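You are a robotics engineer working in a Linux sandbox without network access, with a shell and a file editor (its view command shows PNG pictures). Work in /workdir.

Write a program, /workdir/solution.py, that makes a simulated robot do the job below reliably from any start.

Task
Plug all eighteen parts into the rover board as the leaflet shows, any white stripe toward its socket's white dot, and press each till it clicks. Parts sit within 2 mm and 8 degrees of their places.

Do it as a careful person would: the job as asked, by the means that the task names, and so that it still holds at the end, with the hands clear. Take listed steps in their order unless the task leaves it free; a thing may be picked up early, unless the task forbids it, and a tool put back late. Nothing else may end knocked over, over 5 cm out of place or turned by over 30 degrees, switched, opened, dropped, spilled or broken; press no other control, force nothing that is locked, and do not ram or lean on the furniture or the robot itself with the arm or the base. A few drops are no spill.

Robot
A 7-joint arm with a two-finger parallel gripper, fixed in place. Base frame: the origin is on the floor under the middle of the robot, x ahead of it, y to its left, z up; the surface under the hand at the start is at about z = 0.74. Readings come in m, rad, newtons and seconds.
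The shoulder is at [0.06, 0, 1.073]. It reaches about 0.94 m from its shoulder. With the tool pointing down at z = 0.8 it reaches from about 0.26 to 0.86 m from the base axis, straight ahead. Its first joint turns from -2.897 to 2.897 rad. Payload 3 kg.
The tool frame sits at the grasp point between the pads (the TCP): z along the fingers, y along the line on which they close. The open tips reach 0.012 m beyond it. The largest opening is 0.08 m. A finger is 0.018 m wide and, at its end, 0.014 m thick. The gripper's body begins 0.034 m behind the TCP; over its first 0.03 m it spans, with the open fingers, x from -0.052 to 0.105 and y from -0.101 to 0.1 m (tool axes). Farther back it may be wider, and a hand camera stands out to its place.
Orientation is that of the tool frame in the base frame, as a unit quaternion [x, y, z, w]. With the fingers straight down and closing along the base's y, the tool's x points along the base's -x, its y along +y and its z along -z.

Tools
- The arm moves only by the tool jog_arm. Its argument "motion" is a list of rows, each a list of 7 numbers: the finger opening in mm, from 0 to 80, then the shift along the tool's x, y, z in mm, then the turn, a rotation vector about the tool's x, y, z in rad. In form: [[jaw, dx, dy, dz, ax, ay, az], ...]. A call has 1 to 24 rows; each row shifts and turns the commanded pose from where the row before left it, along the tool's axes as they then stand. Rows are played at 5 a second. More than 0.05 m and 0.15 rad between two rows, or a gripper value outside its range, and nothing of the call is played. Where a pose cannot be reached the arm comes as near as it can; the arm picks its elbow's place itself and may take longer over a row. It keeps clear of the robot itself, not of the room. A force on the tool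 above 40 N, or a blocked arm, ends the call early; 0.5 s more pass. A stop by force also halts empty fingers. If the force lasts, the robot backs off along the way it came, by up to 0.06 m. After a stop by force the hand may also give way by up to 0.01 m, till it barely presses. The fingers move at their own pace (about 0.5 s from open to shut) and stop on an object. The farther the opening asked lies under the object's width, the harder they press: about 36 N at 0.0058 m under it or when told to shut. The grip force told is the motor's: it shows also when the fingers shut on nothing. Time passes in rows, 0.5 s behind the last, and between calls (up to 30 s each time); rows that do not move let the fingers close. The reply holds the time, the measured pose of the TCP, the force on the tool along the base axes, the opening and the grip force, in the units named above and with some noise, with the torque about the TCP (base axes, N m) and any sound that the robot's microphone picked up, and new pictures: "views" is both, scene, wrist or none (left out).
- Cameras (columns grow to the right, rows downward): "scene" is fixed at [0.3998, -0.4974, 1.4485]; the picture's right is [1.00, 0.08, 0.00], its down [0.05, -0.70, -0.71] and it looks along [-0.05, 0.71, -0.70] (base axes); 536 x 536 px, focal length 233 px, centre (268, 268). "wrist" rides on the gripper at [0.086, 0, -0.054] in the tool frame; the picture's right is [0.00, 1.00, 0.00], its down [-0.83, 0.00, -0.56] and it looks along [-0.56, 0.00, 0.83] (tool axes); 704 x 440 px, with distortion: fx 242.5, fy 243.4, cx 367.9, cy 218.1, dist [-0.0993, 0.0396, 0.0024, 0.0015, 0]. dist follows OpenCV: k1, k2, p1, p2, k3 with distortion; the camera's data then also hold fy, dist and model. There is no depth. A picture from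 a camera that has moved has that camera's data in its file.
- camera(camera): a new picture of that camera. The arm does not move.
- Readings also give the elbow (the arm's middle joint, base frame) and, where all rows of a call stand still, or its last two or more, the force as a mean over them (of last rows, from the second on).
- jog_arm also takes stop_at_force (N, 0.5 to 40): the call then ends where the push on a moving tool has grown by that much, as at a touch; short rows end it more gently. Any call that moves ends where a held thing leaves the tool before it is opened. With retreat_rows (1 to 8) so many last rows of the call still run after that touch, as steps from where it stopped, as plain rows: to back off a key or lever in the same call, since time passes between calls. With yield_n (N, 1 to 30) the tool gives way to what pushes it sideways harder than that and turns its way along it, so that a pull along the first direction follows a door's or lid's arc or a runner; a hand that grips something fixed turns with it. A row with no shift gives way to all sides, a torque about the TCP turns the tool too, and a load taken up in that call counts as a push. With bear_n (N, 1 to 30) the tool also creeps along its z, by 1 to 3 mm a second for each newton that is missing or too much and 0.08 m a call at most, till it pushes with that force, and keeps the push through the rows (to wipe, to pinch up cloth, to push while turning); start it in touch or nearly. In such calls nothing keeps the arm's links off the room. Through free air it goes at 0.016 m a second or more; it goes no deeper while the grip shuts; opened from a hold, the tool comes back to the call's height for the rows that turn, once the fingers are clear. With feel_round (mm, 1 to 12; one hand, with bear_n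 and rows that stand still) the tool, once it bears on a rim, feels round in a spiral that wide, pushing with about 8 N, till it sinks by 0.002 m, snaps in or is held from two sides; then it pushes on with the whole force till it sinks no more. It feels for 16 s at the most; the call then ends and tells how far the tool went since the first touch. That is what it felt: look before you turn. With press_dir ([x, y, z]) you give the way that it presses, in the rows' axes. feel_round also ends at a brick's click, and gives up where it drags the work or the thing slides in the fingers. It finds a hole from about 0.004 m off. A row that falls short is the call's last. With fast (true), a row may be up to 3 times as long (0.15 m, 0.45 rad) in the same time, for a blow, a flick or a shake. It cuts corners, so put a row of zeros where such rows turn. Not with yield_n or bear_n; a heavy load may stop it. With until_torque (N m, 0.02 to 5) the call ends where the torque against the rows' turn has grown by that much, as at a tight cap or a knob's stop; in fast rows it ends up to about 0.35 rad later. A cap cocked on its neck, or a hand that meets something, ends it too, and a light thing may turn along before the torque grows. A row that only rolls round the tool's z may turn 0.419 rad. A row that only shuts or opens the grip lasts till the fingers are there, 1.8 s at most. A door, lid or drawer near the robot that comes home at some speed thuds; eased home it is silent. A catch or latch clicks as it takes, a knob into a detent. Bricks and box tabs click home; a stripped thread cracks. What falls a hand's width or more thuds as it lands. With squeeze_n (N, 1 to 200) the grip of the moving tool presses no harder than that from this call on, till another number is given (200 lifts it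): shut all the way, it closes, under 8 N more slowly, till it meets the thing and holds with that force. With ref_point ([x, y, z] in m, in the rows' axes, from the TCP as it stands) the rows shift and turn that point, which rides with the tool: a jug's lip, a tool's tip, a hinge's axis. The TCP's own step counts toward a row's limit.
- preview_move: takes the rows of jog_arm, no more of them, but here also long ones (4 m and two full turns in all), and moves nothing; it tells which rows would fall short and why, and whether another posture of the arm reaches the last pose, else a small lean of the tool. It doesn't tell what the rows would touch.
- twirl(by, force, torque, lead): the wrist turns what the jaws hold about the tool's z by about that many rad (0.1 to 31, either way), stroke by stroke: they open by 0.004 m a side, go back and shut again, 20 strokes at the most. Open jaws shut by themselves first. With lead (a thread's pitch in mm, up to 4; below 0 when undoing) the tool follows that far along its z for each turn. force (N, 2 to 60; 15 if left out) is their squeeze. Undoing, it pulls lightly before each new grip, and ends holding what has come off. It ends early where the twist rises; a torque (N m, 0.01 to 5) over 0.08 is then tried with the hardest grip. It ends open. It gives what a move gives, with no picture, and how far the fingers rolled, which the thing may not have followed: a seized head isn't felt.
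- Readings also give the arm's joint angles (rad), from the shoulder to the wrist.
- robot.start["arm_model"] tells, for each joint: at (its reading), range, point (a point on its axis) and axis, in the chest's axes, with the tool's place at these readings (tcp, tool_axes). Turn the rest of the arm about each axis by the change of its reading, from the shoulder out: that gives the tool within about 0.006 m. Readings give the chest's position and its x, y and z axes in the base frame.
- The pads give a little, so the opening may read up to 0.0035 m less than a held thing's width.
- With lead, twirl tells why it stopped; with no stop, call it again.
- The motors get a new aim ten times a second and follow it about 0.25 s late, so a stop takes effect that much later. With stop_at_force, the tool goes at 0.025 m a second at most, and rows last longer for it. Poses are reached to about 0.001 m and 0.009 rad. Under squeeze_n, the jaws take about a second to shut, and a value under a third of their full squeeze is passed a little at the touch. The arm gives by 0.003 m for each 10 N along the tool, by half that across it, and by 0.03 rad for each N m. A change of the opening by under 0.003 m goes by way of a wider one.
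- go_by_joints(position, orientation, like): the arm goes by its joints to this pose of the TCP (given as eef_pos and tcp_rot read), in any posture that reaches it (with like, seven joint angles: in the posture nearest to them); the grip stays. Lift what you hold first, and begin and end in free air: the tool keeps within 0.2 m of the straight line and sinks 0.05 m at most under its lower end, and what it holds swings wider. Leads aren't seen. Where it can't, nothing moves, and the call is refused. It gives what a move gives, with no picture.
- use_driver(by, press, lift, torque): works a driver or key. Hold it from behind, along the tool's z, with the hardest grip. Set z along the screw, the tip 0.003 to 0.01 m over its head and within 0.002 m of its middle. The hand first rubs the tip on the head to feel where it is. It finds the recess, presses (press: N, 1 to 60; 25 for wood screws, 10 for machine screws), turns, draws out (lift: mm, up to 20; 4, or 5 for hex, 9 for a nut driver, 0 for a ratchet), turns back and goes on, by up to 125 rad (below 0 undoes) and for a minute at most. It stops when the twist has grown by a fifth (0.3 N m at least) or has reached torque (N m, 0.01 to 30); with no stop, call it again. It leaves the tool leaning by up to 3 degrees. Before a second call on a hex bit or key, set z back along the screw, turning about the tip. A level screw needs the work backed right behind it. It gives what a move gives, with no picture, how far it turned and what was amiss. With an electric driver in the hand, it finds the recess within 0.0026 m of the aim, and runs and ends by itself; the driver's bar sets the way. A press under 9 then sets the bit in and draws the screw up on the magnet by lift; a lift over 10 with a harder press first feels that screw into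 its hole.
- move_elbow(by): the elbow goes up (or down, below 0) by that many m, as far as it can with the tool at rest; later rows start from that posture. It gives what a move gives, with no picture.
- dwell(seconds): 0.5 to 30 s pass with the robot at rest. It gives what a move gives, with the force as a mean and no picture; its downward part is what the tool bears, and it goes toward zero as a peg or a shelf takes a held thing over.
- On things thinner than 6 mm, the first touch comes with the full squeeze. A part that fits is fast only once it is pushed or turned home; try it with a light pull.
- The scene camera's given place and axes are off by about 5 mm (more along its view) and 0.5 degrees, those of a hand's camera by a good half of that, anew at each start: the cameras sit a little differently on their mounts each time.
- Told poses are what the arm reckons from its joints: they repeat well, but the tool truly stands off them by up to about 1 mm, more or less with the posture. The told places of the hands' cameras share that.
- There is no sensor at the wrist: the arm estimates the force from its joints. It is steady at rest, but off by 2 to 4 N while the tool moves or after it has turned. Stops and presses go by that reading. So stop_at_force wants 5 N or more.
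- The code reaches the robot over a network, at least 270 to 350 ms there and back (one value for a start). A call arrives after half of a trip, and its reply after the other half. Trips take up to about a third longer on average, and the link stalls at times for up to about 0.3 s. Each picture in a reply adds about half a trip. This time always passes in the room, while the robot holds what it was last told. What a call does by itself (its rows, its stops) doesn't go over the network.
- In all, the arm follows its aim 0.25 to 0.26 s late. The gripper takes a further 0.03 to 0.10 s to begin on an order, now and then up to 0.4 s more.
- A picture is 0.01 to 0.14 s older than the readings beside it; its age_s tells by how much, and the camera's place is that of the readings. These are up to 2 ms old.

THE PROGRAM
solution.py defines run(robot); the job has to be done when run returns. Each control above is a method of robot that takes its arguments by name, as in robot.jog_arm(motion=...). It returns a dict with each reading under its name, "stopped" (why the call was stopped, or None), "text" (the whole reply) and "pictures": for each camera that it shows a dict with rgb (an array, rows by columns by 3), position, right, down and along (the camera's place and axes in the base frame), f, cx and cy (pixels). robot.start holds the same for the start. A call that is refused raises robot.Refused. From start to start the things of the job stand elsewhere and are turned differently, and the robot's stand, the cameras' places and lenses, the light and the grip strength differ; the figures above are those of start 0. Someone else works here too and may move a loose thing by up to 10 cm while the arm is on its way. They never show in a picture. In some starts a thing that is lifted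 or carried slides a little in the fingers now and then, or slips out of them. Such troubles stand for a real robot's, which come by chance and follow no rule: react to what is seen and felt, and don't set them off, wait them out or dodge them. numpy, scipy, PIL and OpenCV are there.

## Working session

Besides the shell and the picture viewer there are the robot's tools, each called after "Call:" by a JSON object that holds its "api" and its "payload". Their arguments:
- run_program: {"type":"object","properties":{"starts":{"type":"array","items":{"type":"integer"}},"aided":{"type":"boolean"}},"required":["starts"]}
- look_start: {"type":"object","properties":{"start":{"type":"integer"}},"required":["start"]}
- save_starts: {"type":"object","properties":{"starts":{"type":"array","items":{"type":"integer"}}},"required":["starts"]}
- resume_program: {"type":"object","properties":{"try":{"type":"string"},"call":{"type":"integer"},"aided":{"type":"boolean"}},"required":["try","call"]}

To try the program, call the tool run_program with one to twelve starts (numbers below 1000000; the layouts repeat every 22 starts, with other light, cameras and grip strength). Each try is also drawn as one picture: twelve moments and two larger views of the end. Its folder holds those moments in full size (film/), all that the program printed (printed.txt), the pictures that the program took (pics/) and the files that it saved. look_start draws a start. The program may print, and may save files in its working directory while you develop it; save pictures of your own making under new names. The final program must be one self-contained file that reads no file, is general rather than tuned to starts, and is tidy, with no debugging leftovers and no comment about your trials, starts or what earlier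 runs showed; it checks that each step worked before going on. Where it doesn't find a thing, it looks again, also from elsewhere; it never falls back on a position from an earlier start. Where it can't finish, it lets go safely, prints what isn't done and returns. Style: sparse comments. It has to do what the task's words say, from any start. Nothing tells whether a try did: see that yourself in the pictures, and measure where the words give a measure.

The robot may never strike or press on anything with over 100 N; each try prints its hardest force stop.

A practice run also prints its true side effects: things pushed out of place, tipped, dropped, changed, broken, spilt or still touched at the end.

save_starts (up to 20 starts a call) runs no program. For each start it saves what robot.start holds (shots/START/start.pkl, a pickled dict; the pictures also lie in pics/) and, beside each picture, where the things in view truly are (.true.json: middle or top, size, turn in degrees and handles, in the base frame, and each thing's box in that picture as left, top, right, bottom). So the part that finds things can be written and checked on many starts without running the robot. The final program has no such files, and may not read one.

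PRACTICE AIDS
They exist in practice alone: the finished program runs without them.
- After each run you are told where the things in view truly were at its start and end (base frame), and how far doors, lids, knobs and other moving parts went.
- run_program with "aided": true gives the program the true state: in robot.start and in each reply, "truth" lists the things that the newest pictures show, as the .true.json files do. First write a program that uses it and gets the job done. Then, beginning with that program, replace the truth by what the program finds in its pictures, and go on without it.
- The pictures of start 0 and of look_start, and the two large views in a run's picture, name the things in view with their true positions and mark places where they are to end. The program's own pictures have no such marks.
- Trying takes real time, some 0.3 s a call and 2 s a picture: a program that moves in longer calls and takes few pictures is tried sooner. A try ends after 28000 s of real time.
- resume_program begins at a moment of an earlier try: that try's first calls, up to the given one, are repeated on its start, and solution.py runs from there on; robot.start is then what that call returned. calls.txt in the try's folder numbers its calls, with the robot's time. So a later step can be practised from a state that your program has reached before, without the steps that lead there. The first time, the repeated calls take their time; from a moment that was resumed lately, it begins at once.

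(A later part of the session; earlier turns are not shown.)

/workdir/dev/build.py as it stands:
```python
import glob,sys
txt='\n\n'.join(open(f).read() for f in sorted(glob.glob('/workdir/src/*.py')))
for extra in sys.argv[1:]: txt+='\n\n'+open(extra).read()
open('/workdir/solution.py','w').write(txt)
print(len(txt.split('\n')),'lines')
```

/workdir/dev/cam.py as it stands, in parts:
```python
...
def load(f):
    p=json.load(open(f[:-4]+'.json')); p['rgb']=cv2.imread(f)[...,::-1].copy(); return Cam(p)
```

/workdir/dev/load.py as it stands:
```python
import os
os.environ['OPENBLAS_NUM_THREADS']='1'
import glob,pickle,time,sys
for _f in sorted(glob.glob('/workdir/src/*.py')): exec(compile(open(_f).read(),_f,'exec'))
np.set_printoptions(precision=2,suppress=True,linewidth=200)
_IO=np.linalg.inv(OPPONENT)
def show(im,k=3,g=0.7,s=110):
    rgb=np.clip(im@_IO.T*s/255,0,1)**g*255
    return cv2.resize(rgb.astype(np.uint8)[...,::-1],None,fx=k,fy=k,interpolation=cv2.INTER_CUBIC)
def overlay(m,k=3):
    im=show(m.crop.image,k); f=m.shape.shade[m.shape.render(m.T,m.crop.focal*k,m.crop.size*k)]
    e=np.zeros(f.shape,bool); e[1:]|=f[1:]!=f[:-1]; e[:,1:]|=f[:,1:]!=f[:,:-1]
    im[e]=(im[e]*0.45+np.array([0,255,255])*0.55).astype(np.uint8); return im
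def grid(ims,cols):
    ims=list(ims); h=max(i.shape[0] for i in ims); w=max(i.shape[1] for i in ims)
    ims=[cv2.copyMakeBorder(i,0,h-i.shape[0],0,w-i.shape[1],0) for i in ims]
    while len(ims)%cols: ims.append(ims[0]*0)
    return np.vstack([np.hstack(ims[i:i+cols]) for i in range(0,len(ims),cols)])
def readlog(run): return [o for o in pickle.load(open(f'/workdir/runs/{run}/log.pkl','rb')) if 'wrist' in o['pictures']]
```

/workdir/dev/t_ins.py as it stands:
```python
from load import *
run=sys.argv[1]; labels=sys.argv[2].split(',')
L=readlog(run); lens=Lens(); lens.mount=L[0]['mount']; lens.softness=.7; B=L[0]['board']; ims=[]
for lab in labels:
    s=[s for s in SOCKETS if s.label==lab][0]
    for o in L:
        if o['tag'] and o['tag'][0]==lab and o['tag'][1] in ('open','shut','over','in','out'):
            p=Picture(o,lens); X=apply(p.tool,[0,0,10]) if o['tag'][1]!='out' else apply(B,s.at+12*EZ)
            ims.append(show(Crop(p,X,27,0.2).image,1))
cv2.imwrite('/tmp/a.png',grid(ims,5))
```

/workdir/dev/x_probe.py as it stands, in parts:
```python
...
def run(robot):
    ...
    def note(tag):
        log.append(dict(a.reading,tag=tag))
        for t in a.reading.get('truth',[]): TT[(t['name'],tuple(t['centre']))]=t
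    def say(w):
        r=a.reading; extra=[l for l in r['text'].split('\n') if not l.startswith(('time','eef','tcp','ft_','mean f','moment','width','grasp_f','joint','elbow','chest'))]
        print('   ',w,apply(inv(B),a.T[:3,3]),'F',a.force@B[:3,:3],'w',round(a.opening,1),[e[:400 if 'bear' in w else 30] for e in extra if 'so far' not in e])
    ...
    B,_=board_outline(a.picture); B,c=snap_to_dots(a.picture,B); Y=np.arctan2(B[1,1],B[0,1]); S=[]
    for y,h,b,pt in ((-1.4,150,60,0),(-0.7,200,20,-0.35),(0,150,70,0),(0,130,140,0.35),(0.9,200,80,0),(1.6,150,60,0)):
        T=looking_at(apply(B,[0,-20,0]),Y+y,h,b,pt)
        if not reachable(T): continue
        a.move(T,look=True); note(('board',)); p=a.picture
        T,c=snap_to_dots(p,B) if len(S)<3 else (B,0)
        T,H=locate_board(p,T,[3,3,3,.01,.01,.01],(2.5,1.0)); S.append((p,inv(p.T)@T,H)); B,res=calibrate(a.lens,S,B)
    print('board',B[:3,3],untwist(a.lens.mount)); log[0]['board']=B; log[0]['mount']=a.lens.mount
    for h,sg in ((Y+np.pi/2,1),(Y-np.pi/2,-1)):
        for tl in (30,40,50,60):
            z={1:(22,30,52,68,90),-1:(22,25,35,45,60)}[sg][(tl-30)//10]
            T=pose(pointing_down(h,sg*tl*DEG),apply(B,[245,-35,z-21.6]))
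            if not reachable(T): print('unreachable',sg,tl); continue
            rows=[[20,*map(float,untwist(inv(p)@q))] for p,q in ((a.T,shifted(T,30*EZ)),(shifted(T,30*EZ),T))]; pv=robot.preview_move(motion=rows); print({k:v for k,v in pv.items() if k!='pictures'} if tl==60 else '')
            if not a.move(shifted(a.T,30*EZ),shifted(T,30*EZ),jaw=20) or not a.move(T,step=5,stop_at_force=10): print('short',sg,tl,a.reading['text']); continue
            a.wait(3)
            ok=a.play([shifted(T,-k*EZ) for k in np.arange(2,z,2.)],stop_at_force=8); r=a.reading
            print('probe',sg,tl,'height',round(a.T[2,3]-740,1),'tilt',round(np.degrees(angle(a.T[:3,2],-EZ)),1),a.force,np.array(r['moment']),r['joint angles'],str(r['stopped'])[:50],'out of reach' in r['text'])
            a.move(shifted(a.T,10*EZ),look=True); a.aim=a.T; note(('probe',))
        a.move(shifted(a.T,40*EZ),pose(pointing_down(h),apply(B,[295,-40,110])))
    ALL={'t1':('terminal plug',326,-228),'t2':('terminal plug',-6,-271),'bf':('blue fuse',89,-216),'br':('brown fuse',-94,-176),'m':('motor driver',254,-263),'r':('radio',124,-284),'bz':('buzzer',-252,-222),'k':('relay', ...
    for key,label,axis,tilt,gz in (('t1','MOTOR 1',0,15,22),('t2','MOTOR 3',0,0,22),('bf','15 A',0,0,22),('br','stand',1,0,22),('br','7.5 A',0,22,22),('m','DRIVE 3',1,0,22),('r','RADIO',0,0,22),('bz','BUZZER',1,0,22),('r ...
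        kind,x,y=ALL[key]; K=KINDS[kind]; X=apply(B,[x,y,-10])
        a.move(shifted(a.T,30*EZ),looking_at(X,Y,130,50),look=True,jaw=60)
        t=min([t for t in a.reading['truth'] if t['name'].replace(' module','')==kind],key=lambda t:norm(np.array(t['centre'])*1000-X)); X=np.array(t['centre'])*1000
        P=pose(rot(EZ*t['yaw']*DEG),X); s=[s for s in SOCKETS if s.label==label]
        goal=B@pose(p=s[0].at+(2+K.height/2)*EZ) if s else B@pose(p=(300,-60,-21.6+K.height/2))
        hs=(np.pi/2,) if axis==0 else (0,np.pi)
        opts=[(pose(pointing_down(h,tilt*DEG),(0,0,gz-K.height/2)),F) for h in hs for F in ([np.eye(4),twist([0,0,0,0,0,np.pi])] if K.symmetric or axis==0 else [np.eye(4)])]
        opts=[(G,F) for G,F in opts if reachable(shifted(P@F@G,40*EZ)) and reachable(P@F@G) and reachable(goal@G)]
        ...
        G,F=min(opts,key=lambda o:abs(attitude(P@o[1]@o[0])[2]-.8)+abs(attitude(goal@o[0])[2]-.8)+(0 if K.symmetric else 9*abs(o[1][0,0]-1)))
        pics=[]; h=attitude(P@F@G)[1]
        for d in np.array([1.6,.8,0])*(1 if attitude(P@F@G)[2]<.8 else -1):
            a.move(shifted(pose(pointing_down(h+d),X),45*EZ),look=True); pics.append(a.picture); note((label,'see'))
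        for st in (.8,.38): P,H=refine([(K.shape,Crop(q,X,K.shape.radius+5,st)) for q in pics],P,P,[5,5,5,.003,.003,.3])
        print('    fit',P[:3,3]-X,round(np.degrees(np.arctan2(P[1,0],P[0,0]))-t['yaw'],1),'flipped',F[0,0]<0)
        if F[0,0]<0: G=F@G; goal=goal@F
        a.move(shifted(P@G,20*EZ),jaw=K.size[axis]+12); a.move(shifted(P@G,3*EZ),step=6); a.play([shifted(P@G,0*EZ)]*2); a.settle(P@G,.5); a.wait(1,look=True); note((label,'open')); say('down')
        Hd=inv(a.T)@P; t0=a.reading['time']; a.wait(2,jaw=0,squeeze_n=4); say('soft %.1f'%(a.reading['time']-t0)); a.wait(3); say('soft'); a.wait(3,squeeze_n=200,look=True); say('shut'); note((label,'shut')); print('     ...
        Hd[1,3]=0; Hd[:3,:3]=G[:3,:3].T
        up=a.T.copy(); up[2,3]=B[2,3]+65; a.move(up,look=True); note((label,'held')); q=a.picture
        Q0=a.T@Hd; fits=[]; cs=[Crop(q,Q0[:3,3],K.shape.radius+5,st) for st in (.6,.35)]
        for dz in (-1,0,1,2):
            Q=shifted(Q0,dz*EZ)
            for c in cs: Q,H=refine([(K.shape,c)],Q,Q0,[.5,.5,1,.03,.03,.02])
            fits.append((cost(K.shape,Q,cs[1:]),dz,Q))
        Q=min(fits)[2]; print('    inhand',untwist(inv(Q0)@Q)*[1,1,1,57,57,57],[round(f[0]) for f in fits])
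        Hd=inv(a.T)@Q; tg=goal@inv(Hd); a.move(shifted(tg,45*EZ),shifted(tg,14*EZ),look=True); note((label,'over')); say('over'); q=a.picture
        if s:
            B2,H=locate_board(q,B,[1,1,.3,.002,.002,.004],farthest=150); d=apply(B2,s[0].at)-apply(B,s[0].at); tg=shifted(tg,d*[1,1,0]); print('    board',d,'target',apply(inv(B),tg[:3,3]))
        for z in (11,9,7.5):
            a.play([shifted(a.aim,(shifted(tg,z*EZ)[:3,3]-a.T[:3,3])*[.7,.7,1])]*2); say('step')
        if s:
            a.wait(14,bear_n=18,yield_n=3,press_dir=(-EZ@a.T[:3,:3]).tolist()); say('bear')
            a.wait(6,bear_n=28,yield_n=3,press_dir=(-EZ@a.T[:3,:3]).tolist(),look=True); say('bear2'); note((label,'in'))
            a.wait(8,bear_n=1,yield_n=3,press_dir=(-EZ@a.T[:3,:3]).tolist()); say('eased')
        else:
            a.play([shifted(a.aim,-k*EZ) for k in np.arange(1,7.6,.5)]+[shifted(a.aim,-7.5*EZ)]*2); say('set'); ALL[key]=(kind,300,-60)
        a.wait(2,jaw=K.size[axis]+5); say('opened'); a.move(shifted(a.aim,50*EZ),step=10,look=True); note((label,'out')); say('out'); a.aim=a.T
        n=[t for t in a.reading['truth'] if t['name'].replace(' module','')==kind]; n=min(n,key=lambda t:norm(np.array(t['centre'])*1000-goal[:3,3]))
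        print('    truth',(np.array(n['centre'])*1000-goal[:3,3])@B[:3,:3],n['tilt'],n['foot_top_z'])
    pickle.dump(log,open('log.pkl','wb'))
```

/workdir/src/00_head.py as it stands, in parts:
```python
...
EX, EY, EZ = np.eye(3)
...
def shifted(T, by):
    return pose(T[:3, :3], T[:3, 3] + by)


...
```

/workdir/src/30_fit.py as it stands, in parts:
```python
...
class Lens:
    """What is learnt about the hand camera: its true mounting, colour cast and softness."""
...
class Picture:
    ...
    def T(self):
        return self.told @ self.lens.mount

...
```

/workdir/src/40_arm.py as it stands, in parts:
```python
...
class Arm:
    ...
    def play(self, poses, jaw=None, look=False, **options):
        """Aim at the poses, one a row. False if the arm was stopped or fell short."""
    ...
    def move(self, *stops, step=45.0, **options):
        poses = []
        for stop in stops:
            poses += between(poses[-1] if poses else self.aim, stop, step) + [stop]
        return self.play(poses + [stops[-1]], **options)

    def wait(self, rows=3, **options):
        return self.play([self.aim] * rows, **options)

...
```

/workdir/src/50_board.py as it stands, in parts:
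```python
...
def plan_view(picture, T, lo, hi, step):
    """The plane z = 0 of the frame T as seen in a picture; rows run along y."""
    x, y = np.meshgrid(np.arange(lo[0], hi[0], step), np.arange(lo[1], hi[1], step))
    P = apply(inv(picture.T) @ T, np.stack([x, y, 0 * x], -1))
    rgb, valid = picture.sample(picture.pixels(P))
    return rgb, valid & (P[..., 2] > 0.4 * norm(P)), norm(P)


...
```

Call:
{"api": "run_program", "payload": {"starts": [16], "aided": true}}

```text
start 16: the program ran to its end; ended at 575 s after 263 calls; force stops 0; side effects: none; picture: runs/010_start16/film.png
truly, at the start (base frame, m): controller module middle [0.235, 0.568, 0.757], turned 127.0 degrees; radio module middle [0.331, 0.27, 0.752], turned 140.0 degrees; regulator module middle [0.301, 0.32, 0.751], turned 122.0 degrees; motor driver module middle [0.417, 0.171, 0.751], turned -57.0 degrees; motor driver module middle [0.411, 0.491, 0.756], turned 33.0 degrees; relay middle [0.613, 0.375, 0.751], turned -22.0 degrees; terminal plug middle [0.272, 0.387, 0.75], turned 115.0 degrees; terminal plug middle [0.445, 0.433, 0.752], turned 156.0 degrees; terminal plug middle [0.528, 0.334, 0.75], turned 108.0 degrees; terminal plug middle [0.485, 0.129, 0.75], turned -45.0 degrees; brown fuse middle [0.306, 0.512, 0.757], turned -62.0 degrees; red fuse middle [0.416, 0.302, 0.757], turned -80.0 degrees; blue fuse middle [0.369, 0.336, 0.757], turned -164.0 degrees; scrap tray middle [0.572, 0.075, 0.751], turned -58.0 degrees; thumb nut middle [0.712, 0.059, 0.822], turned -58.0 degrees; red bridge middle [0.761, -0.018, 0.81], turned -58.0 degrees
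truly, at the end (base frame, m): radio module middle [0.474, 0.487, 0.774], turned -58.0 degrees; regulator module middle [0.496, 0.444, 0.772], turned -58.0 degrees; buzzer module middle [0.517, 0.41, 0.772], turned -58.0 degrees; motor driver module middle [0.497, 0.128, 0.751], turned -41.0 degrees; motor driver module middle [0.411, 0.491, 0.756], turned 32.0 degrees; relay middle [0.613, 0.375, 0.751], turned -22.0 degrees; relay middle [0.259, 0.448, 0.751], turned -123.0 degrees; terminal plug middle [0.535, 0.57, 0.773], turned -57.0 degrees; terminal plug middle [0.445, 0.435, 0.751], turned 152.0 degrees; brown fuse middle [0.588, 0.502, 0.772], turned -58.0 degrees; red fuse middle [0.416, 0.302, 0.757], turned -80.0 degrees; blue fuse middle [0.577, 0.472, 0.773], turned 122.0 degrees; module holder middle [0.351, 0.451, 0.747], turned -57.0 degrees; rover board leaflet middle [0.721, 0.58, 0.873], turned -52.0 degrees; scrap tray middle [0.572, 0.075, 0.751], turned -58.0 degrees; thumb nut middle [0.712, 0.059, 0.822], turned -58.0 degrees
-46.92  20.89] F [-1.1   3.96  4.21] w 28.8 []
    opened [ 17.87 -48.17  19.29] F [-0.24  1.92 -0.24] w 33.6 []
    out [ 17.54 -48.31  69.49] F [-0.32  0.88 -1.11] w 33.6 []
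    truth [-0.42  3.35 -1.51] 0 [0.762, 0.787]
BUZZER buzzer [183. 621. 756.] 0 4
    fit [ 1.1   1.16 -1.08] -0.3 flipped False
    down [-251.93 -219.67    6.59] F [-0.75  1.61 -0.23] w 27.6 []
    soft 2.2 [-251.93 -219.67    6.59] F [-0.72  1.61 -0.38] w 15.6 []
    soft [-251.93 -219.67    6.59] F [-0.75  1.64 -0.45] w 15.6 []
    shut [-253.53 -219.02   10.39] F [0.11 1.94 4.95] w 13.2 []
     grip 39.0
    inhand [ 1.12  0.   -2.39  2.4  -4.68  0.58] [2180, 2180, 2182, 4329]
    over [105.74 -48.44  40.89] F [-0.54  2.17 -0.48] w 13.2 []
    board [ 0.54 -1.19  1.06] target [106.72 -49.53  26.52]
    step [106.49 -49.5   37.49] F [-1.04  1.72 -0.4 ] w 13.2 []
    step [106.24 -49.7   35.49] F [-1.45  1.27 -0.5 ] w 13.2 []
    step [106.74 -49.66  33.99] F [-1.09  1.28 -0.3 ] w 13.2 []
    bear [106.74 -49.66  26.49] F [ 0.34 -2.13 14.88] w 13.4 ['heard: snap']
    bear2 [106.6  -49.69  26.19] F [ 0.39 -3.54 26.99] w 13.4 []
    eased [106.52 -49.64  26.29] F [-0.42  3.84  3.64] w 13.4 []
    opened [106.71 -49.52  25.29] F [-1.17  1.53  0.16] w 20.4 []
    out [106.9  -50.35  75.59] F [-0.56  1.49 -2.11] w 20.4 []
    truth [-0.35 -1.29 -0.46] 1 [0.763, 0.782]
5 V regulator [301. 320. 751.] 0 2
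    fit [ 0.79  0.21 -0.37] 0.4 flipped False
    down [  66.14 -280.77    0.49] F [-1.17  1.5   0.41] w 29.3 []
    soft 3.0 [  66.08 -280.85    0.39] F [-1.21  1.48  0.42] w 17.5 []
    soft [  66.08 -280.85    0.39] F [-1.17  1.5   0.32] w 17.5 []
    shut [  66.14 -280.77    0.39] F [-1.24  1.55  0.2 ] w 16.8 []
     grip 42.3
    inhand [-0.25 -0.51  0.3   0.12 -1.01  0.18] [3181, 3184, 3169, 3182]
    over [ 64.84 -49.39  38.39] F [ 0.86 -0.26 -1.21] w 16.8 []
    board [0.3  0.18 0.71] target [ 65.26 -49.11  23.67]
    step [ 65.67 -49.2   34.49] F [ 0.04 -0.5  -0.8 ] w 16.8 []
    step [ 65.3  -48.85  33.09] F [ 0.32 -0.44 -0.9 ] w 16.8 []
    step [ 65.33 -49.93  30.99] F [ 0.96 -2.97  1.1 ] w 16.8 []
    bear [ 65.44 -50.12  21.99] F [ 1.39 -3.27 14.31] w 16.8 ['heard: snap']
    bear2 [ 65.45 -50.48  21.39] F [ 1.47 -3.13 26.21] w 16.8 []
    eased [ 65.42 -50.34  21.49] F [-0.75  4.46  3.42] w 16.8 []
    opened [ 65.66 -51.09  21.19] F [ 0.46  1.27 -0.18] w 22.8 []
    out [ 66.35 -50.93  70.99] F [ 1.54 -0.84 -0.02] w 22.8 []
    truth [-0.31 -0.94 -2.11] 1 [0.761, 0.784]
```

```bash
cd /workdir; grep -v "^    step" runs/010_start16/printed.txt | cut -c1-420
```

```text
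board [504.64 525.89 761.41] [-0.17 -0.2  -3.94  0.   -0.   -0.  ]

probe 1 30 height 15.1 tilt 30.1 [-0.1 -0.6  0.6] [ 0.05  0.03 -0.12] [-0.333, 1.03, 0.78, 1.812, -0.25, 0.684, -1.714] stopped in row 6: the force on the tool changed by False

probe 1 40 height 22.7 tilt 39.3 [-1.7  0.2  2.8] [-0.14 -0.28 -0.15] [-0.414, 1.112, 0.855, 1.768, -0.168, 0.766, -1.812] stopped in row 7: the force on the tool changed by False

probe 1 50 height 41.1 tilt 49.7 [-1.6 -1.   2.5] [-0.13 -0.18 -0.26] [-0.494, 1.192, 0.935, 1.728, -0.08, 0.873, -1.899] stopped in row 9: the force on the tool changed by False
{'stopped': None, 'text': 'every row is in reach', 'every row is in reach': '', 'truth': [{'name': 'controller module', 'centre': [0.235, 0.568, 0.757], 'size': [0.046, 0.019, 0.018], 'yaw': 127.0, 'tilt': 9, 'foot_top_z': [0.747, 0.767]}, {'name': 'radio module', 'centre': [0.331, 0.27, 0.752], 'size': [0.03, 0.017, 0.025], 'yaw': 140.0, 'tilt': 0, 'foot_top_z': [0.74, 0.765]}, {'name': 'regulator module', 'centre':
probe 1 60 height 58.1 tilt 59.1 [-0.8 -1.7  1. ] [-0.19 -0.1  -0.26] [-0.552, 1.264, 0.991, 1.688, -0.005, 0.972, -1.957] stopped in row 8: the force on the tool changed by False

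probe -1 30 height 14.9 tilt 29.9 [ 0.1 -0.2  0.3] [-0.01  0.01 -0.14] [0.094, 0.82, 0.337, 1.796, 0.41, 0.716, 1.016] stopped in row 7: the force on the tool changed by False

probe -1 40 height 14.5 tilt 40.3 [-0.6 -0.8  1. ] [-0.01 -0.07 -0.05] [0.002, 0.885, 0.396, 1.73, 0.504, 0.845, 0.909] stopped in row 8: the force on the tool changed by False

probe -1 50 height 14.0 tilt 49.9 [-0.2  0.3  0.3] [ 0.   -0.09  0.03] [-0.068, 0.955, 0.44, 1.667, 0.576, 0.963, 0.833] stopped in row 14: the force on the tool changed b False
{'stopped': None, 'text': 'every row is in reach', 'every row is in reach': '', 'truth': [{'name': 'controller module', 'centre': [0.235, 0.568, 0.757], 'size': [0.046, 0.019, 0.018], 'yaw': 127.0, 'tilt': 9, 'foot_top_z': [0.747, 0.767]}, {'name': 'radio module', 'centre': [0.331, 0.27, 0.752], 'size': [0.03, 0.017, 0.025], 'yaw': 140.0, 'tilt': 0, 'foot_top_z': [0.74, 0.765]}, {'name': 'regulator module', 'centre':
probe -1 60 height 22.4 tilt 60.2 [-0.4 -0.7  1.6] [-0.04 -0.1  -0.02] [-0.129, 1.023, 0.476, 1.597, 0.639, 1.105, 0.785] stopped in row 14: the force on the tool changed b False
MOTOR 1 terminal plug [485. 129. 750.] 0 1
    fit [1.1  0.28 0.29] 0.9 flipped False
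    down [ 325.59 -226.84    0.69] F [-0.1   1.25 -0.29] w 34.3 []
    soft 2.9 [ 325.62 -226.97    0.79] F [-0.12  1.15 -0.12] w 22.8 []
    soft [ 325.62 -226.97    0.79] F [-0.17  1.1  -0.16] w 22.8 []
    shut [ 325.62 -226.97    0.79] F [-0.16  1.06 -0.13] w 22.1 []
     grip 39.0
    inhand [ 0.23  0.4  -0.01  1.94 -0.08 -0.44] [2227, 2224, 2226, 2401]
    over [-106.19   49.46   36.69] F [-0.3  -0.21 -1.69] w 22.1 []
    board [-0.57 -0.07  0.25] target [-105.46   50.68   23.92]
    bear [-105.1    51.38   23.29] F [ 0.76 -2.34 14.43] w 22.1 ['heard: snap']
    bear2 [-105.07   51.24   23.19] F [ 0.88 -2.62 25.76] w 22.1 []
    eased [-105.1    51.38   23.39] F [-2.47  3.78  4.94] w 22.1 []
    opened [-105.69   50.45   22.19] F [-1.03  0.69 -0.21] w 27.1 []
    out [-106.05   50.44   72.49] F [-0.13  0.66 -1.24] w 27.1 []
    truth [-1.05 -1.51 -0.51] 0 [0.763, 0.784]
MOTOR 3 terminal plug [272. 387. 750.] 0 2
    fit [0.72 0.68 0.11] 0.4 flipped False
    down [  -6.56 -270.09    0.79] F [-0.13  0.65 -0.9 ] w 34.3 []
    soft 2.2 [  -6.69 -270.12    0.69] F [-0.1   0.8  -0.93] w 22.8 []
    soft [  -6.69 -270.12    0.69] F [-0.06  0.9  -1.03] w 22.8 []
    shut [  -6.69 -270.12    0.69] F [-0.1   0.96 -1.01] w 22.1 []
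     grip 39.9
    inhand [-0.11  0.6   0.05 -2.05 -0.2  -0.24] [2080, 2046, 2080, 2072]
    over [-20.76  49.43  37.69] F [ 0.18  0.5  -1.74] w 22.1 []
    board [ 0.12 -0.09  0.22] target [-20.71  50.29  24.13]
    bear [-20.88  49.63  23.39] F [ 0.36 -3.1  14.65] w 22.1 ['heard: snap']
    bear2 [-20.93  49.54  23.29] F [ 1.27 -3.74 26.44] w 22.1 []
    eased [-20.96  49.68  23.49] F [-1.41  3.99  4.64] w 22.1 []
    opened [-20.77  49.8   22.19] F [-0.52  0.21  0.14] w 26.9 []
    out [-20.35  49.53  72.69] F [-0.63  0.21 -0.83] w 26.9 []
    truth [-0.15 -1.8  -0.51] 0 [0.763, 0.784]
15 A blue fuse [369. 336. 757.] 0 1
    fit [ 1.18  0.37 -0.71] -0.2 flipped True
    down [  88.81 -214.93    7.29] F [-1.19  1.3  -0.89] w 30.0 []
    soft 2.7 [  88.76 -215.01    7.29] F [-1.14  1.33 -0.97] w 19.0 []
    soft [  88.76 -215.01    7.29] F [-1.06  1.33 -0.97] w 19.0 []
    shut [  88.81 -214.93    7.29] F [-1.1   1.32 -0.95] w 18.0 []
     grip 41.7
    inhand [-0.57 -0.13  1.93  2.09 -1.    0.1 ] [4345, 3776, 3765, 3762]
    over [84.   33.21 35.29] F [ 0.53  1.41 -1.03] w 18.0 []
    board [ 0.06 -0.16  0.72] target [84.41 33.31 22.  ]
    bear [84.98 33.07 21.19] F [ 0.68 -2.85 14.91] w 18.0 ['heard: snap']
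    bear2 [84.98 33.07 20.89] F [ 0.9  -3.15 26.2 ] w 18.0 []
    eased [85.   33.29 21.09] F [-0.17  4.63  4.3 ] w 18.0 []
    opened [85.   33.29 20.99] F [0.18 1.41 0.53] w 23.0 []
    out [84.6  32.83 71.19] F [-0.93  0.67 -1.36] w 23.0 []
    truth [-0.84 -1.48  0.04] 0 [0.763, 0.782]
stand brown fuse [306. 512. 757.] 0 2
    fit [ 0.73  0.49 -0.85] -0.2 flipped False
    down [ -93.99 -174.37    7.19] F [-1.06  1.01  0.76] w 16.8 []
    soft 2.5 [ -93.99 -174.37    7.19] F [-1.01  0.82  1.49] w 5.3 []
    soft [ -94.08 -174.31    7.19] F [-0.94  0.66  3.19] w 5.3 []
    shut [ -94.08 -174.31    7.29] F [-1.02  0.68  1.27] w 4.6 []
     grip 42.5
    inhand [ 0.02 -0.09 -0.02 -0.2  -1.93 -0.06] [1265, 1267, 1272, 1267]
    over [300.28 -61.17  14.39] F [-1.14  1.07 -0.38] w 4.6 []
    set [300.08 -59.98   0.79] F [-1.71  0.05 -0.3 ] w 4.6 []
    opened [300.08 -59.98   0.79] F [-1.69  0.   -0.18] w 9.1 []
    out [299.86 -59.96  50.49] F [-2.21  0.85 -1.34] w 9.1 []
    truth [-0.31  8.78 -6.36] 90 [0.74, 0.745]
7.5 A brown fuse [621. 245. 743.] 90 2
    fit [ 1.09  0.26 -0.32] -0.5 flipped False
    down [300.33 -50.21  -6.11] F [0.6  0.19 0.2 ] w 30.0 []
    soft 2.2 [300.62 -49.56  -6.01] F [ 0.34  0.31 -0.22] w 18.7 []
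    soft [300.53 -49.51  -6.01] F [ 0.09  0.09 -0.12] w 18.7 []
    shut [300.53 -49.51  -6.01] F [ 0.03  0.12 -0.23] w 17.8 []
     grip 38.0
    inhand [-0.6   0.63  0.22  2.25  0.14 -0.04] [2886, 2877, 2901, 2885]
    over [64.55 60.11 38.59] F [-0.04  0.56 -1.27] w 17.8 []
    board [-0.34 -0.25  0.82] target [65.6  60.25 23.96]
    bear [64.39 63.05 23.09] F [-0.37 -1.48 15.04] w 17.8 []
    bear2 [64.39 63.05 23.09] F [-0.07 -3.03 26.21] w 17.8 []
    eased [66.62 59.64 23.59] F [-0.84  1.09  5.27] w 17.8 []
    opened [65.11 58.93 23.49] F [0.12 0.7  0.24] w 23.8 []
    out [65.45 58.72 73.49] F [-0.99  0.99 -1.11] w 23.8 []
    truth [-0.36 -2.99 -0.96] 90 [0.77, 0.775]
DRIVE 3 motor driver [417. 171. 751.] 0 2
    fit [0.56 0.91 0.04] 0.2 flipped False
    down [ 252.74 -262.38    0.19] F [-0.93  1.15 -0.27] w 27.8 []
    soft 2.8 [ 252.74 -262.38    0.19] F [-0.96  1.07 -0.36] w 0.0 []
    soft [ 252.74 -262.38    0.19] F [-0.88  1.08 -0.37] w 0.0 []
    shut [ 252.74 -262.38    0.19] F [-0.9   1.05 -0.34] w 0.0 []
     grip 0.1
    inhand [-0.02  0.01  0.06  0.02 -0.01  0.01] [508, 508, 508, 508]
    over [-21.32   0.15  38.19] F [-0.53  2.44 -1.35] w 0.0 []
    board [ 0.1  -0.44  0.47] target [-20.87  -0.16  24.1 ]
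    bear [-20.4    2.17  21.59] F [ 1.82 -0.69 14.96] w 0.0 []
    bear2 [-20.29   3.28  21.79] F [ 2.25 -0.61 26.54] w 0.0 []
    eased [-20.22   1.7   23.19] F [0.64 3.5  4.79] w 0.0 []
    opened [-21.05   0.57  23.39] F [ 0.71 -0.15  3.96] w 20.6 []
    out [-21.29   1.31  71.39] F [-0.55  1.14 -0.04] w 21.1 []
    truth [  0.62 -97.82 -19.01] 17 [0.742, 0.77]
RADIO radio [331. 270. 752.] 0 2
    fit [ 0.62  0.37 -0.19] 0.5 flipped False
    down [ 124.1  -282.18    0.59] F [-1.21  0.74 -0.3 ] w 41.0 []
    soft 2.3 [ 124.1  -282.18    0.59] F [-1.21  0.72 -0.34] w 29.5 []
    soft [ 124.1  -282.18    0.59] F [-1.18  0.71 -0.32] w 29.5 []
    shut [ 124.1  -282.18    0.59] F [-1.06  0.74 -0.31] w 28.8 []
     grip 40.7
    inhand [-0.53 -0.89  1.19 -0.35  0.01  0.1 ] [8143, 8145, 8173, 8198]
    over [ 17.84 -50.27  36.99] F [-0.63  0.94 -1.  ] w 28.8 []
    board [-0.29 -0.3   0.83] target [ 17.63 -49.9   23.1 ]
    bear [ 17.18 -46.44  21.09] F [ 1.32 -0.24 14.25] w 28.8 []
    bear2 [ 16.75 -45.81  20.59] F [ 1.3  -1.75 26.39] w 28.8 []
    eased [ 17.58 -46.92  20.89] F [-1.1   3.96  4.21] w 28.8 []
    opened [ 17.87 -48.17  19.29] F [-0.24  1.92 -0.24] w 33.6 []
    out [ 17.54 -48.31  69.49] F [-0.32  0.88 -1.11] w 33.6 []
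    truth [-0.42  3.35 -1.51] 0 [0.762, 0.787]
BUZZER buzzer [183. 621. 756.] 0 4
    fit [ 1.1   1.16 -1.08] -0.3 flipped False
    down [-251.93 -219.67    6.59] F [-0.75  1.61 -0.23] w 27.6 []
    soft 2.2 [-251.93 -219.67    6.59] F [-0.72  1.61 -0.38] w 15.6 []
    soft [-251.93 -219.67    6.59] F [-0.75  1.64 -0.45] w 15.6 []
    shut [-253.53 -219.02   10.39] F [0.11 1.94 4.95] w 13.2 []
     grip 39.0
    inhand [ 1.12  0.   -2.39  2.4  -4.68  0.58] [2180, 2180, 2182, 4329]
    over [105.74 -48.44  40.89] F [-0.54  2.17 -0.48] w 13.2 []
    board [ 0.54 -1.19  1.06] target [106.72 -49.53  26.52]
    bear [106.74 -49.66  26.49] F [ 0.34 -2.13 14.88] w 13.4 ['heard: snap']
    bear2 [106.6  -49.69  26.19] F [ 0.39 -3.54 26.99] w 13.4 []
    eased [106.52 -49.64  26.29] F [-0.42  3.84  3.64] w 13.4 []
    opened [106.71 -49.52  25.29] F [-1.17  1.53  0.16] w 20.4 []
    out [106.9  -50.35  75.59] F [-0.56  1.49 -2.11] w 20.4 []
    truth [-0.35 -1.29 -0.46] 1 [0.763, 0.782]
5 V regulator [301. 320. 751.] 0 2
    fit [ 0.79  0.21 -0.37] 0.4 flipped False
    down [  66.14 -280.77    0.49] F [-1.17  1.5   0.41] w 29.3 []
    soft 3.0 [  66.08 -280.85    0.39] F [-1.21  1.48  0.42] w 17.5 []
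    soft [  66.08 -280.85    0.39] F [-1.17  1.5   0.32] w 17.5 []
    shut [  66.14 -280.77    0.39] F [-1.24  1.55  0.2 ] w 16.8 []
     grip 42.3
    inhand [-0.25 -0.51  0.3   0.12 -1.01  0.18] [3181, 3184, 3169, 3182]
    over [ 64.84 -49.39  38.39] F [ 0.86 -0.26 -1.21] w 16.8 []
    board [0.3  0.18 0.71] target [ 65.26 -49.11  23.67]
    bear [ 65.44 -50.12  21.99] F [ 1.39 -3.27 14.31] w 16.8 ['heard: snap']
    bear2 [ 65.45 -50.48  21.39] F [ 1.47 -3.13 26.21] w 16.8 []
    eased [ 65.42 -50.34  21.49] F [-0.75  4.46  3.42] w 16.8 []
    opened [ 65.66 -51.09  21.19] F [ 0.46  1.27 -0.18] w 22.8 []
    out [ 66.35 -50.93  70.99] F [ 1.54 -0.84 -0.02] w 22.8 []
    truth [-0.31 -0.94 -2.11] 1 [0.761, 0.784]
```

```bash
cd /workdir
cd dev; python3 t_ins.py 010_start16 "MOTOR 3,15 A,RADIO,BUZZER"
```

```text
(no output)
```

View /tmp/a.png

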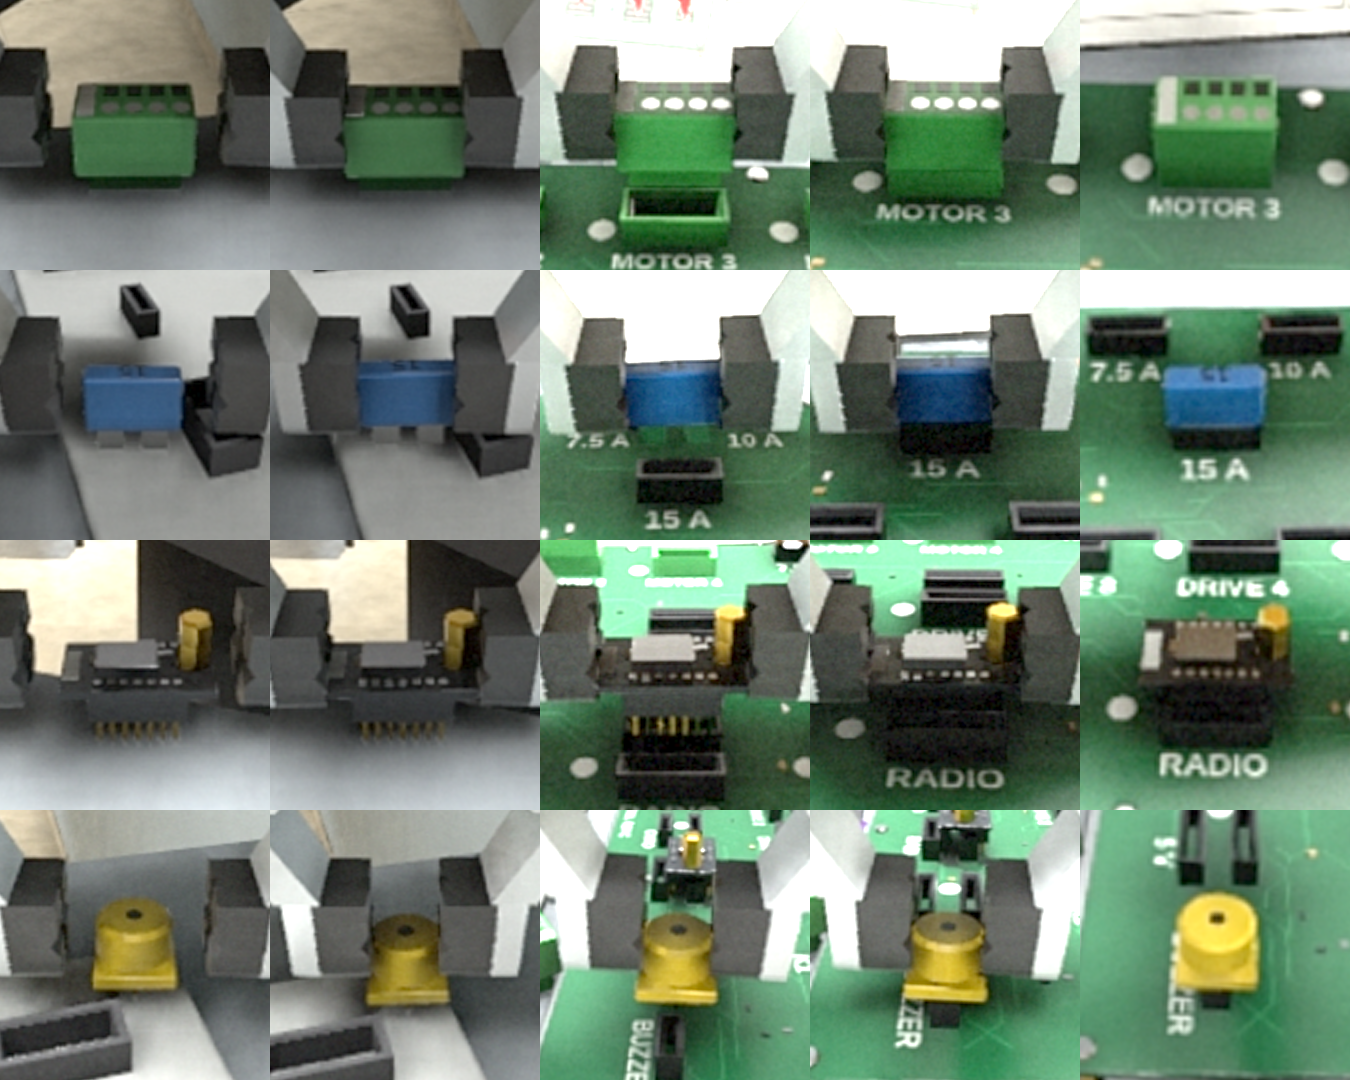

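```bash
cd /workdir; python3 - <<'EOF'
s=open('dev/x_probe.py').read()
i=s.index("    for h,sg in ("); j=s.index("    ALL={")
s=s[:i]+s[j:]
i=s.index("for key,label,axis,tilt,gz in ("); j=s.index("\n",i)
s=s[:i]+"for key,label,axis,tilt,gz in (('rg','5 V',1,0,23),('r','RADIO',1,0,23),('m','DRIVE 4',1,0,23),('k2','K1',1,0,24)):"+s[j:]
s=s.replace("'k':(","'k2':('relay',-65,-250),'k':(").replace("[.5,.5,1,.03,.03,.02]","[.1,.3,1,.03,.03,.02]")
s=s.replace("; say('step')","").replace("; say('soft %.1f'%(a.reading['time']-t0)); a.wait(3); say('soft')","").replace("; say('over')","")
i=s.index("        if s:\n            a.wait(14"); j=s.index("        n=[t for t in a.reading")
s=s[:i]+'''        def brief(): return '%.1f/%.0f%s'%(a.T[2,3]-tg[2,3],a.force[2],'*SNAP*' if 'heard' in a.reading['text'] else '')
        out=[]
        for k in range(40):
            a.play([shifted(a.aim,-0.7*EZ+(tg[:3,3]-a.T[:3,3])*[.3,.3,0]+a.force*[.1,.1,0])]*3); out.append(brief())
            if a.force[2]>(26 if label!='RADIO' else 15): break
        print('    press',' '.join(out)); a.wait(1,look=True); note((label,'in')); out=[]
        while a.force[2]>2: a.play([shifted(a.aim,2*EZ+a.force*[.2,.2,0])]*3); out.append(brief())
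        print('    ease',' '.join(out))
        if label in ('DRIVE 4','K1'):
            out=[]
            for k in range(25):
                a.play([shifted(a.aim,1*EZ+a.force*[.1,.1,0])]*3); out.append(brief())
                if a.force[2]<-28 or a.T[2,3]-tg[2,3]>7: break
            print('    pull',' '.join(out)); a.wait(14,bear_n=18,yield_n=3); print('    again',brief()); a.wait(8,bear_n=1,yield_n=3)
        a.wait(2,jaw=K.size[axis]+5); a.move(shifted(a.aim,50*EZ),step=10,look=True); note((label,'out')); a.aim=a.T
'''+s[j:]
open('dev/x_depth.py','w').write(s)
EOF
python3 dev/build.py dev/x_depth.py
```

```text
680 lines
```

Call:
{"api": "run_program", "payload": {"starts": [16], "aided": true}}

```text
start 16: the program ran to its end; ended at 451 s after 251 calls; force stops 0; side effects: none; picture: runs/011_start16/film.png
truly, at the start (base frame, m): controller module middle [0.235, 0.568, 0.757], turned 127.0 degrees; radio module middle [0.331, 0.27, 0.752], turned 140.0 degrees; regulator module middle [0.301, 0.32, 0.751], turned 122.0 degrees; motor driver module middle [0.417, 0.171, 0.751], turned -57.0 degrees; motor driver module middle [0.411, 0.491, 0.756], turned 33.0 degrees; relay middle [0.613, 0.375, 0.751], turned -22.0 degrees; terminal plug middle [0.272, 0.387, 0.75], turned 115.0 degrees; terminal plug middle [0.445, 0.433, 0.752], turned 156.0 degrees; terminal plug middle [0.528, 0.334, 0.75], turned 108.0 degrees; terminal plug middle [0.485, 0.129, 0.75], turned -45.0 degrees; brown fuse middle [0.306, 0.512, 0.757], turned -62.0 degrees; red fuse middle [0.416, 0.302, 0.757], turned -80.0 degrees; blue fuse middle [0.369, 0.336, 0.757], turned -164.0 degrees; scrap tray middle [0.572, 0.075, 0.751], turned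 -58.0 degrees; thumb nut middle [0.712, 0.059, 0.822], turned -58.0 degrees; red bridge middle [0.761, -0.018, 0.81], turned -58.0 degrees
truly, at the end (base frame, m): controller module middle [0.235, 0.568, 0.757], turned 127.0 degrees; gyro module middle [0.326, 0.724, 0.748], turned 33.0 degrees; radio module middle [0.47, 0.484, 0.775], turned -58.0 degrees; regulator module middle [0.496, 0.444, 0.772], turned -58.0 degrees; buzzer module middle [0.183, 0.621, 0.756], turned 18.0 degrees; motor driver module middle [0.515, 0.508, 0.774], turned -57.0 degrees; motor driver module middle [0.411, 0.491, 0.756], turned 33.0 degrees; relay middle [0.613, 0.375, 0.751], turned -22.0 degrees; relay middle [0.538, 0.47, 0.775], turned -58.0 degrees; terminal plug middle [0.272, 0.387, 0.75], turned 115.0 degrees; terminal plug middle [0.445, 0.433, 0.752], turned 156.0 degrees; terminal plug middle [0.528, 0.334, 0.75], turned 108.0 degrees; terminal plug middle [0.485, 0.129, 0.75], turned -45.0 degrees; brown fuse middle [0.306, 0.512, 0.757], turned -62.0 degrees; red fuse middle [0.416, 0.302, 0.757], turned -80.0 degrees; blue fuse middle [0.369, 0.336, 0.757], turned -164.0 degrees
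SNAP* 0.9/9 0.7/9 0.4/11 0.2/12 -0.0/13 -0.0/13 -0.2/15 -0.2/15 -0.4/17 -0.5/19 -1.0/18 -1.1/19 -1.3/21 -1.5/20 -1.6/22 -1.7/22 -1.8/24 -1.9/27
    ease -2.0/21 -2.0/17 -2.0/13 -1.9/9 -1.9/6 -1.8/3 -1.8/-1
    truth [-0.34 -0.99 -2.11] 1 [0.761, 0.784]
RADIO radio [331. 270. 752.] 0 2
    fit [ 0.79  0.38 -0.11] 0.2 flipped False
    down [ 124.16 -282.28    1.09] F [ 1.93 -1.4   0.47] w 28.8 []
    shut [ 124.16 -282.28    1.09] F [ 1.82 -1.48  0.51] w 15.8 []
     grip 41.9
    inhand [-0.04 -0.59  0.56 -0.74 -0.87  0.04] [3723, 2736, 2761, 3332]
    board [ 0.11 -0.23  0.75] target [ 17.11 -49.58  24.16]
    press 6.8/1 6.0/2 5.7/3 5.7/4 5.3/5 5.2/6 5.2/6 5.0/8 4.6/9 4.4/9 4.0/11 3.3/11 2.9/11 2.8/12 0.5/10*SNAP* 0.2/10 -0.4/11 -0.5/11 -0.5/12 -0.7/14 -0.7/13 -0.8/15
    ease -0.8/11 -0.8/6 -0.8/3 -0.7/-1
    truth [-0.04 -1.64 -0.51] 1 [0.762, 0.788]
DRIVE 4 motor driver [417. 171. 751.] 0 2
    fit [0.54 1.02 0.34] 0.1 flipped False
    down [ 252.66 -262.23    1.49] F [-0.4  -0.48 -0.47] w 27.8 []
    shut [ 252.66 -262.23    1.49] F [-0.35 -0.42 -0.46] w 15.1 []
     grip 42.7
    inhand [-0.08  0.2   0.52  0.04 -1.49  0.31] [2249, 2225, 2262, 2257]
    board [ 0.13 -0.4   0.43] target [21.62 -0.29 24.64]
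    press 6.5/1 6.5/1 5.9/2 5.9/2 5.2/3 5.1/4 4.8/5 4.7/6 4.2/7 3.9/9 3.9/9 3.6/11 3.2/10 1.1/9*SNAP* 0.9/9 -0.2/9 -0.2/9 -0.6/10 -0.7/11 -0.9/13 -1.0/15 -1.0/15 -1.4/16 -2.0/16 -2.1/17 -2.1/19 -2.2/20 -2.2/20 -2.2/22 -2.3/23 -2.3/23 -2.5/25 -2.5/24 -2.7/26
    ease -2.7/23 -2.7/19 -2.7/15 -2.7/11 -2.7/8 -2.6/5 -2.6/1
    pull -2.5/-1 -2.5/-2 -2.4/-5 -2.2/-8 -2.2/-8 -2.0/-10 0.9/-10 2.2/-9 6.9/0*SNAP* 6.7/-0 8.3/-0
    again -1.7/14*SNAP*
    truth [-0.34 -0.78 -1.01] 0 [0.762, 0.786]
K1 relay [259. 448. 751.] 0 2
    fit [ 0.81  0.77 -0.37] 0.2 flipped False
    down [ -65.28 -248.05    2.09] F [ 0.94 -0.94  0.53] w 27.1 []
    shut [ -65.28 -248.05    1.99] F [ 0.8  -0.75  0.66] w 14.9 []
     grip 41.9
    inhand [ 0.01  0.42  0.72 -1.96 -0.15 -0.31] [4560, 4657, 4689, 4698]
    board [ 0.33 -0.34  0.7 ] target [65.21 -0.74 25.17]
    press 7.3/1 6.7/3 6.3/2 5.9/3 5.9/3 5.1/5 5.1/6 4.8/8 4.8/7 4.3/9 4.2/9 3.6/10 3.3/10 3.2/11 1.4/9*SNAP* 0.6/9 0.5/10 0.5/10 0.5/12 0.4/14 0.4/14 0.4/16 0.4/17 0.4/17 0.3/19 0.3/21 0.3/23 0.3/23 0.3/25 0.3/26 0.3/26 0.2/28
    ease 0.2/24 0.2/19 0.2/16 0.3/12 0.3/9 0.3/6 0.3/2
    pull 0.3/1 0.3/-1 0.4/-3 0.4/-5 0.4/-7 1.8/-8 6.4/-3*SNAP* 7.4/-0
    again 0.3/15*SNAP*
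    truth [ 0.08 -1.59  0.54] 1 [0.764, 0.786]
```

```bash
cd /workdir
cd dev; python3 t_cal.py | cut -c1-200; cat > t_mosaic.py <<'EOF'
from load import *
C=pickle.load(open('cal.pkl','rb')); ims=[]
for run in sys.argv[1:]:
    L=readlog(run); lens=Lens(); lens.mount,_,B,tab=C[run]; acc=0; w=0
    for o in L:
        if o['tag'] in (('survey',),('board',),('first',)):
            p=Picture(o,lens); rgb,v,d=plan_view(p,shifted(B,-15*EZ),(-500,-350),(600,170),1.0); k=v*(200/d)**12; acc=acc+rgb*k[...,None]; w=w+k
    im=(np.clip(acc/(w[...,None]+1e-20)/230,0,1)**.7*255).astype(np.uint8)[::-1,:,::-1].copy()
    for x in range(-500,600,100): cv2.putText(im,str(x),(x+500,515),0,.4,(0,255,255)); cv2.line(im,(x+500,500),(x+500,520),(0,255,255))
    for y in range(-300,200,100): cv2.putText(im,str(y),(12,170-y),0,.4,(0,255,255)); cv2.line(im,(0,170-y),(10,170-y),(0,255,255))
    ims.append(im)
cv2.imwrite('/tmp/a.png',np.vstack(ims))
EOF
python3 t_mosaic.py 006_start13 006_start17 006_start3
```

```text
004_start0 10 mount(tool) [-0.24 -1.19  0.02] [ 6.52 -1.45 -0.61] board [503.82 595.34 761.6 ] soft [0.6, 0.6, 0.6, 0.6] table [123.49 125.75 126.89] res [0.24 0.32 0.68 1.52 0.55 0.63] 14.0
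006_start16 8 mount(tool) [ 2.17 -0.08 -3.03] [ 2.34 -2.84  1.29] board [504.82 526.14 761.4 ] soft [0.6, 0.6, 0.6, 0.6] table [130.37 136.4  138.07] res [1.02 1.37 0.88 2.38 1.1  1.08] 12.5
006_start17 8 mount(tool) [-0.68  1.65  0.37] [ 1.61  3.51 -1.05] board [431.48 596.28 761.56] soft [0.6, 0.6, 0.6, 0.8] table [86.94 87.2  83.63] res [0.69 0.47 0.46 2.01 1.01 0.84] 10.9
006_start14 8 mount(tool) [-0.27  2.44 -2.24] [-4.   -0.15  0.29] board [573.99 526.3  761.58] soft [0.6, 0.6, 0.6, 0.6] table [117.45 114.12 108.48] res [0.48 0.38 0.65 1.61 1.04 0.52] 10.0
006_start3 8 mount(tool) [ 0.73  1.38 -0.91] [ 1.04  0.57 -1.49] board [468.25 489.13 761.56] soft [0.6, 0.6, 0.6, 0.8] table [90.85 87.02 82.43] res [0.27 0.3  0.47 1.71 0.77 0.7 ] 10.6
006_start5 8 mount(tool) [ 1.8  -2.42 -0.67] [-9.92  5.62  2.77] board [538.19 561.   761.52] soft [0.6, 0.6, 0.6, 0.8] table [95.64 98.01 96.6 ] res [0.57 0.72 0.64 1.44 1.16 0.9 ] 11.2
006_start13 8 mount(tool) [-2.24  1.62  1.98] [-4.62  0.44 -0.18] board [676.47  14.93 761.54] soft [0.6, 0.6, 0.6, 0.6] table [126.77 131.64 135.99] res [0.5  0.42 0.49 1.82 1.06 0.41] 11.0
```

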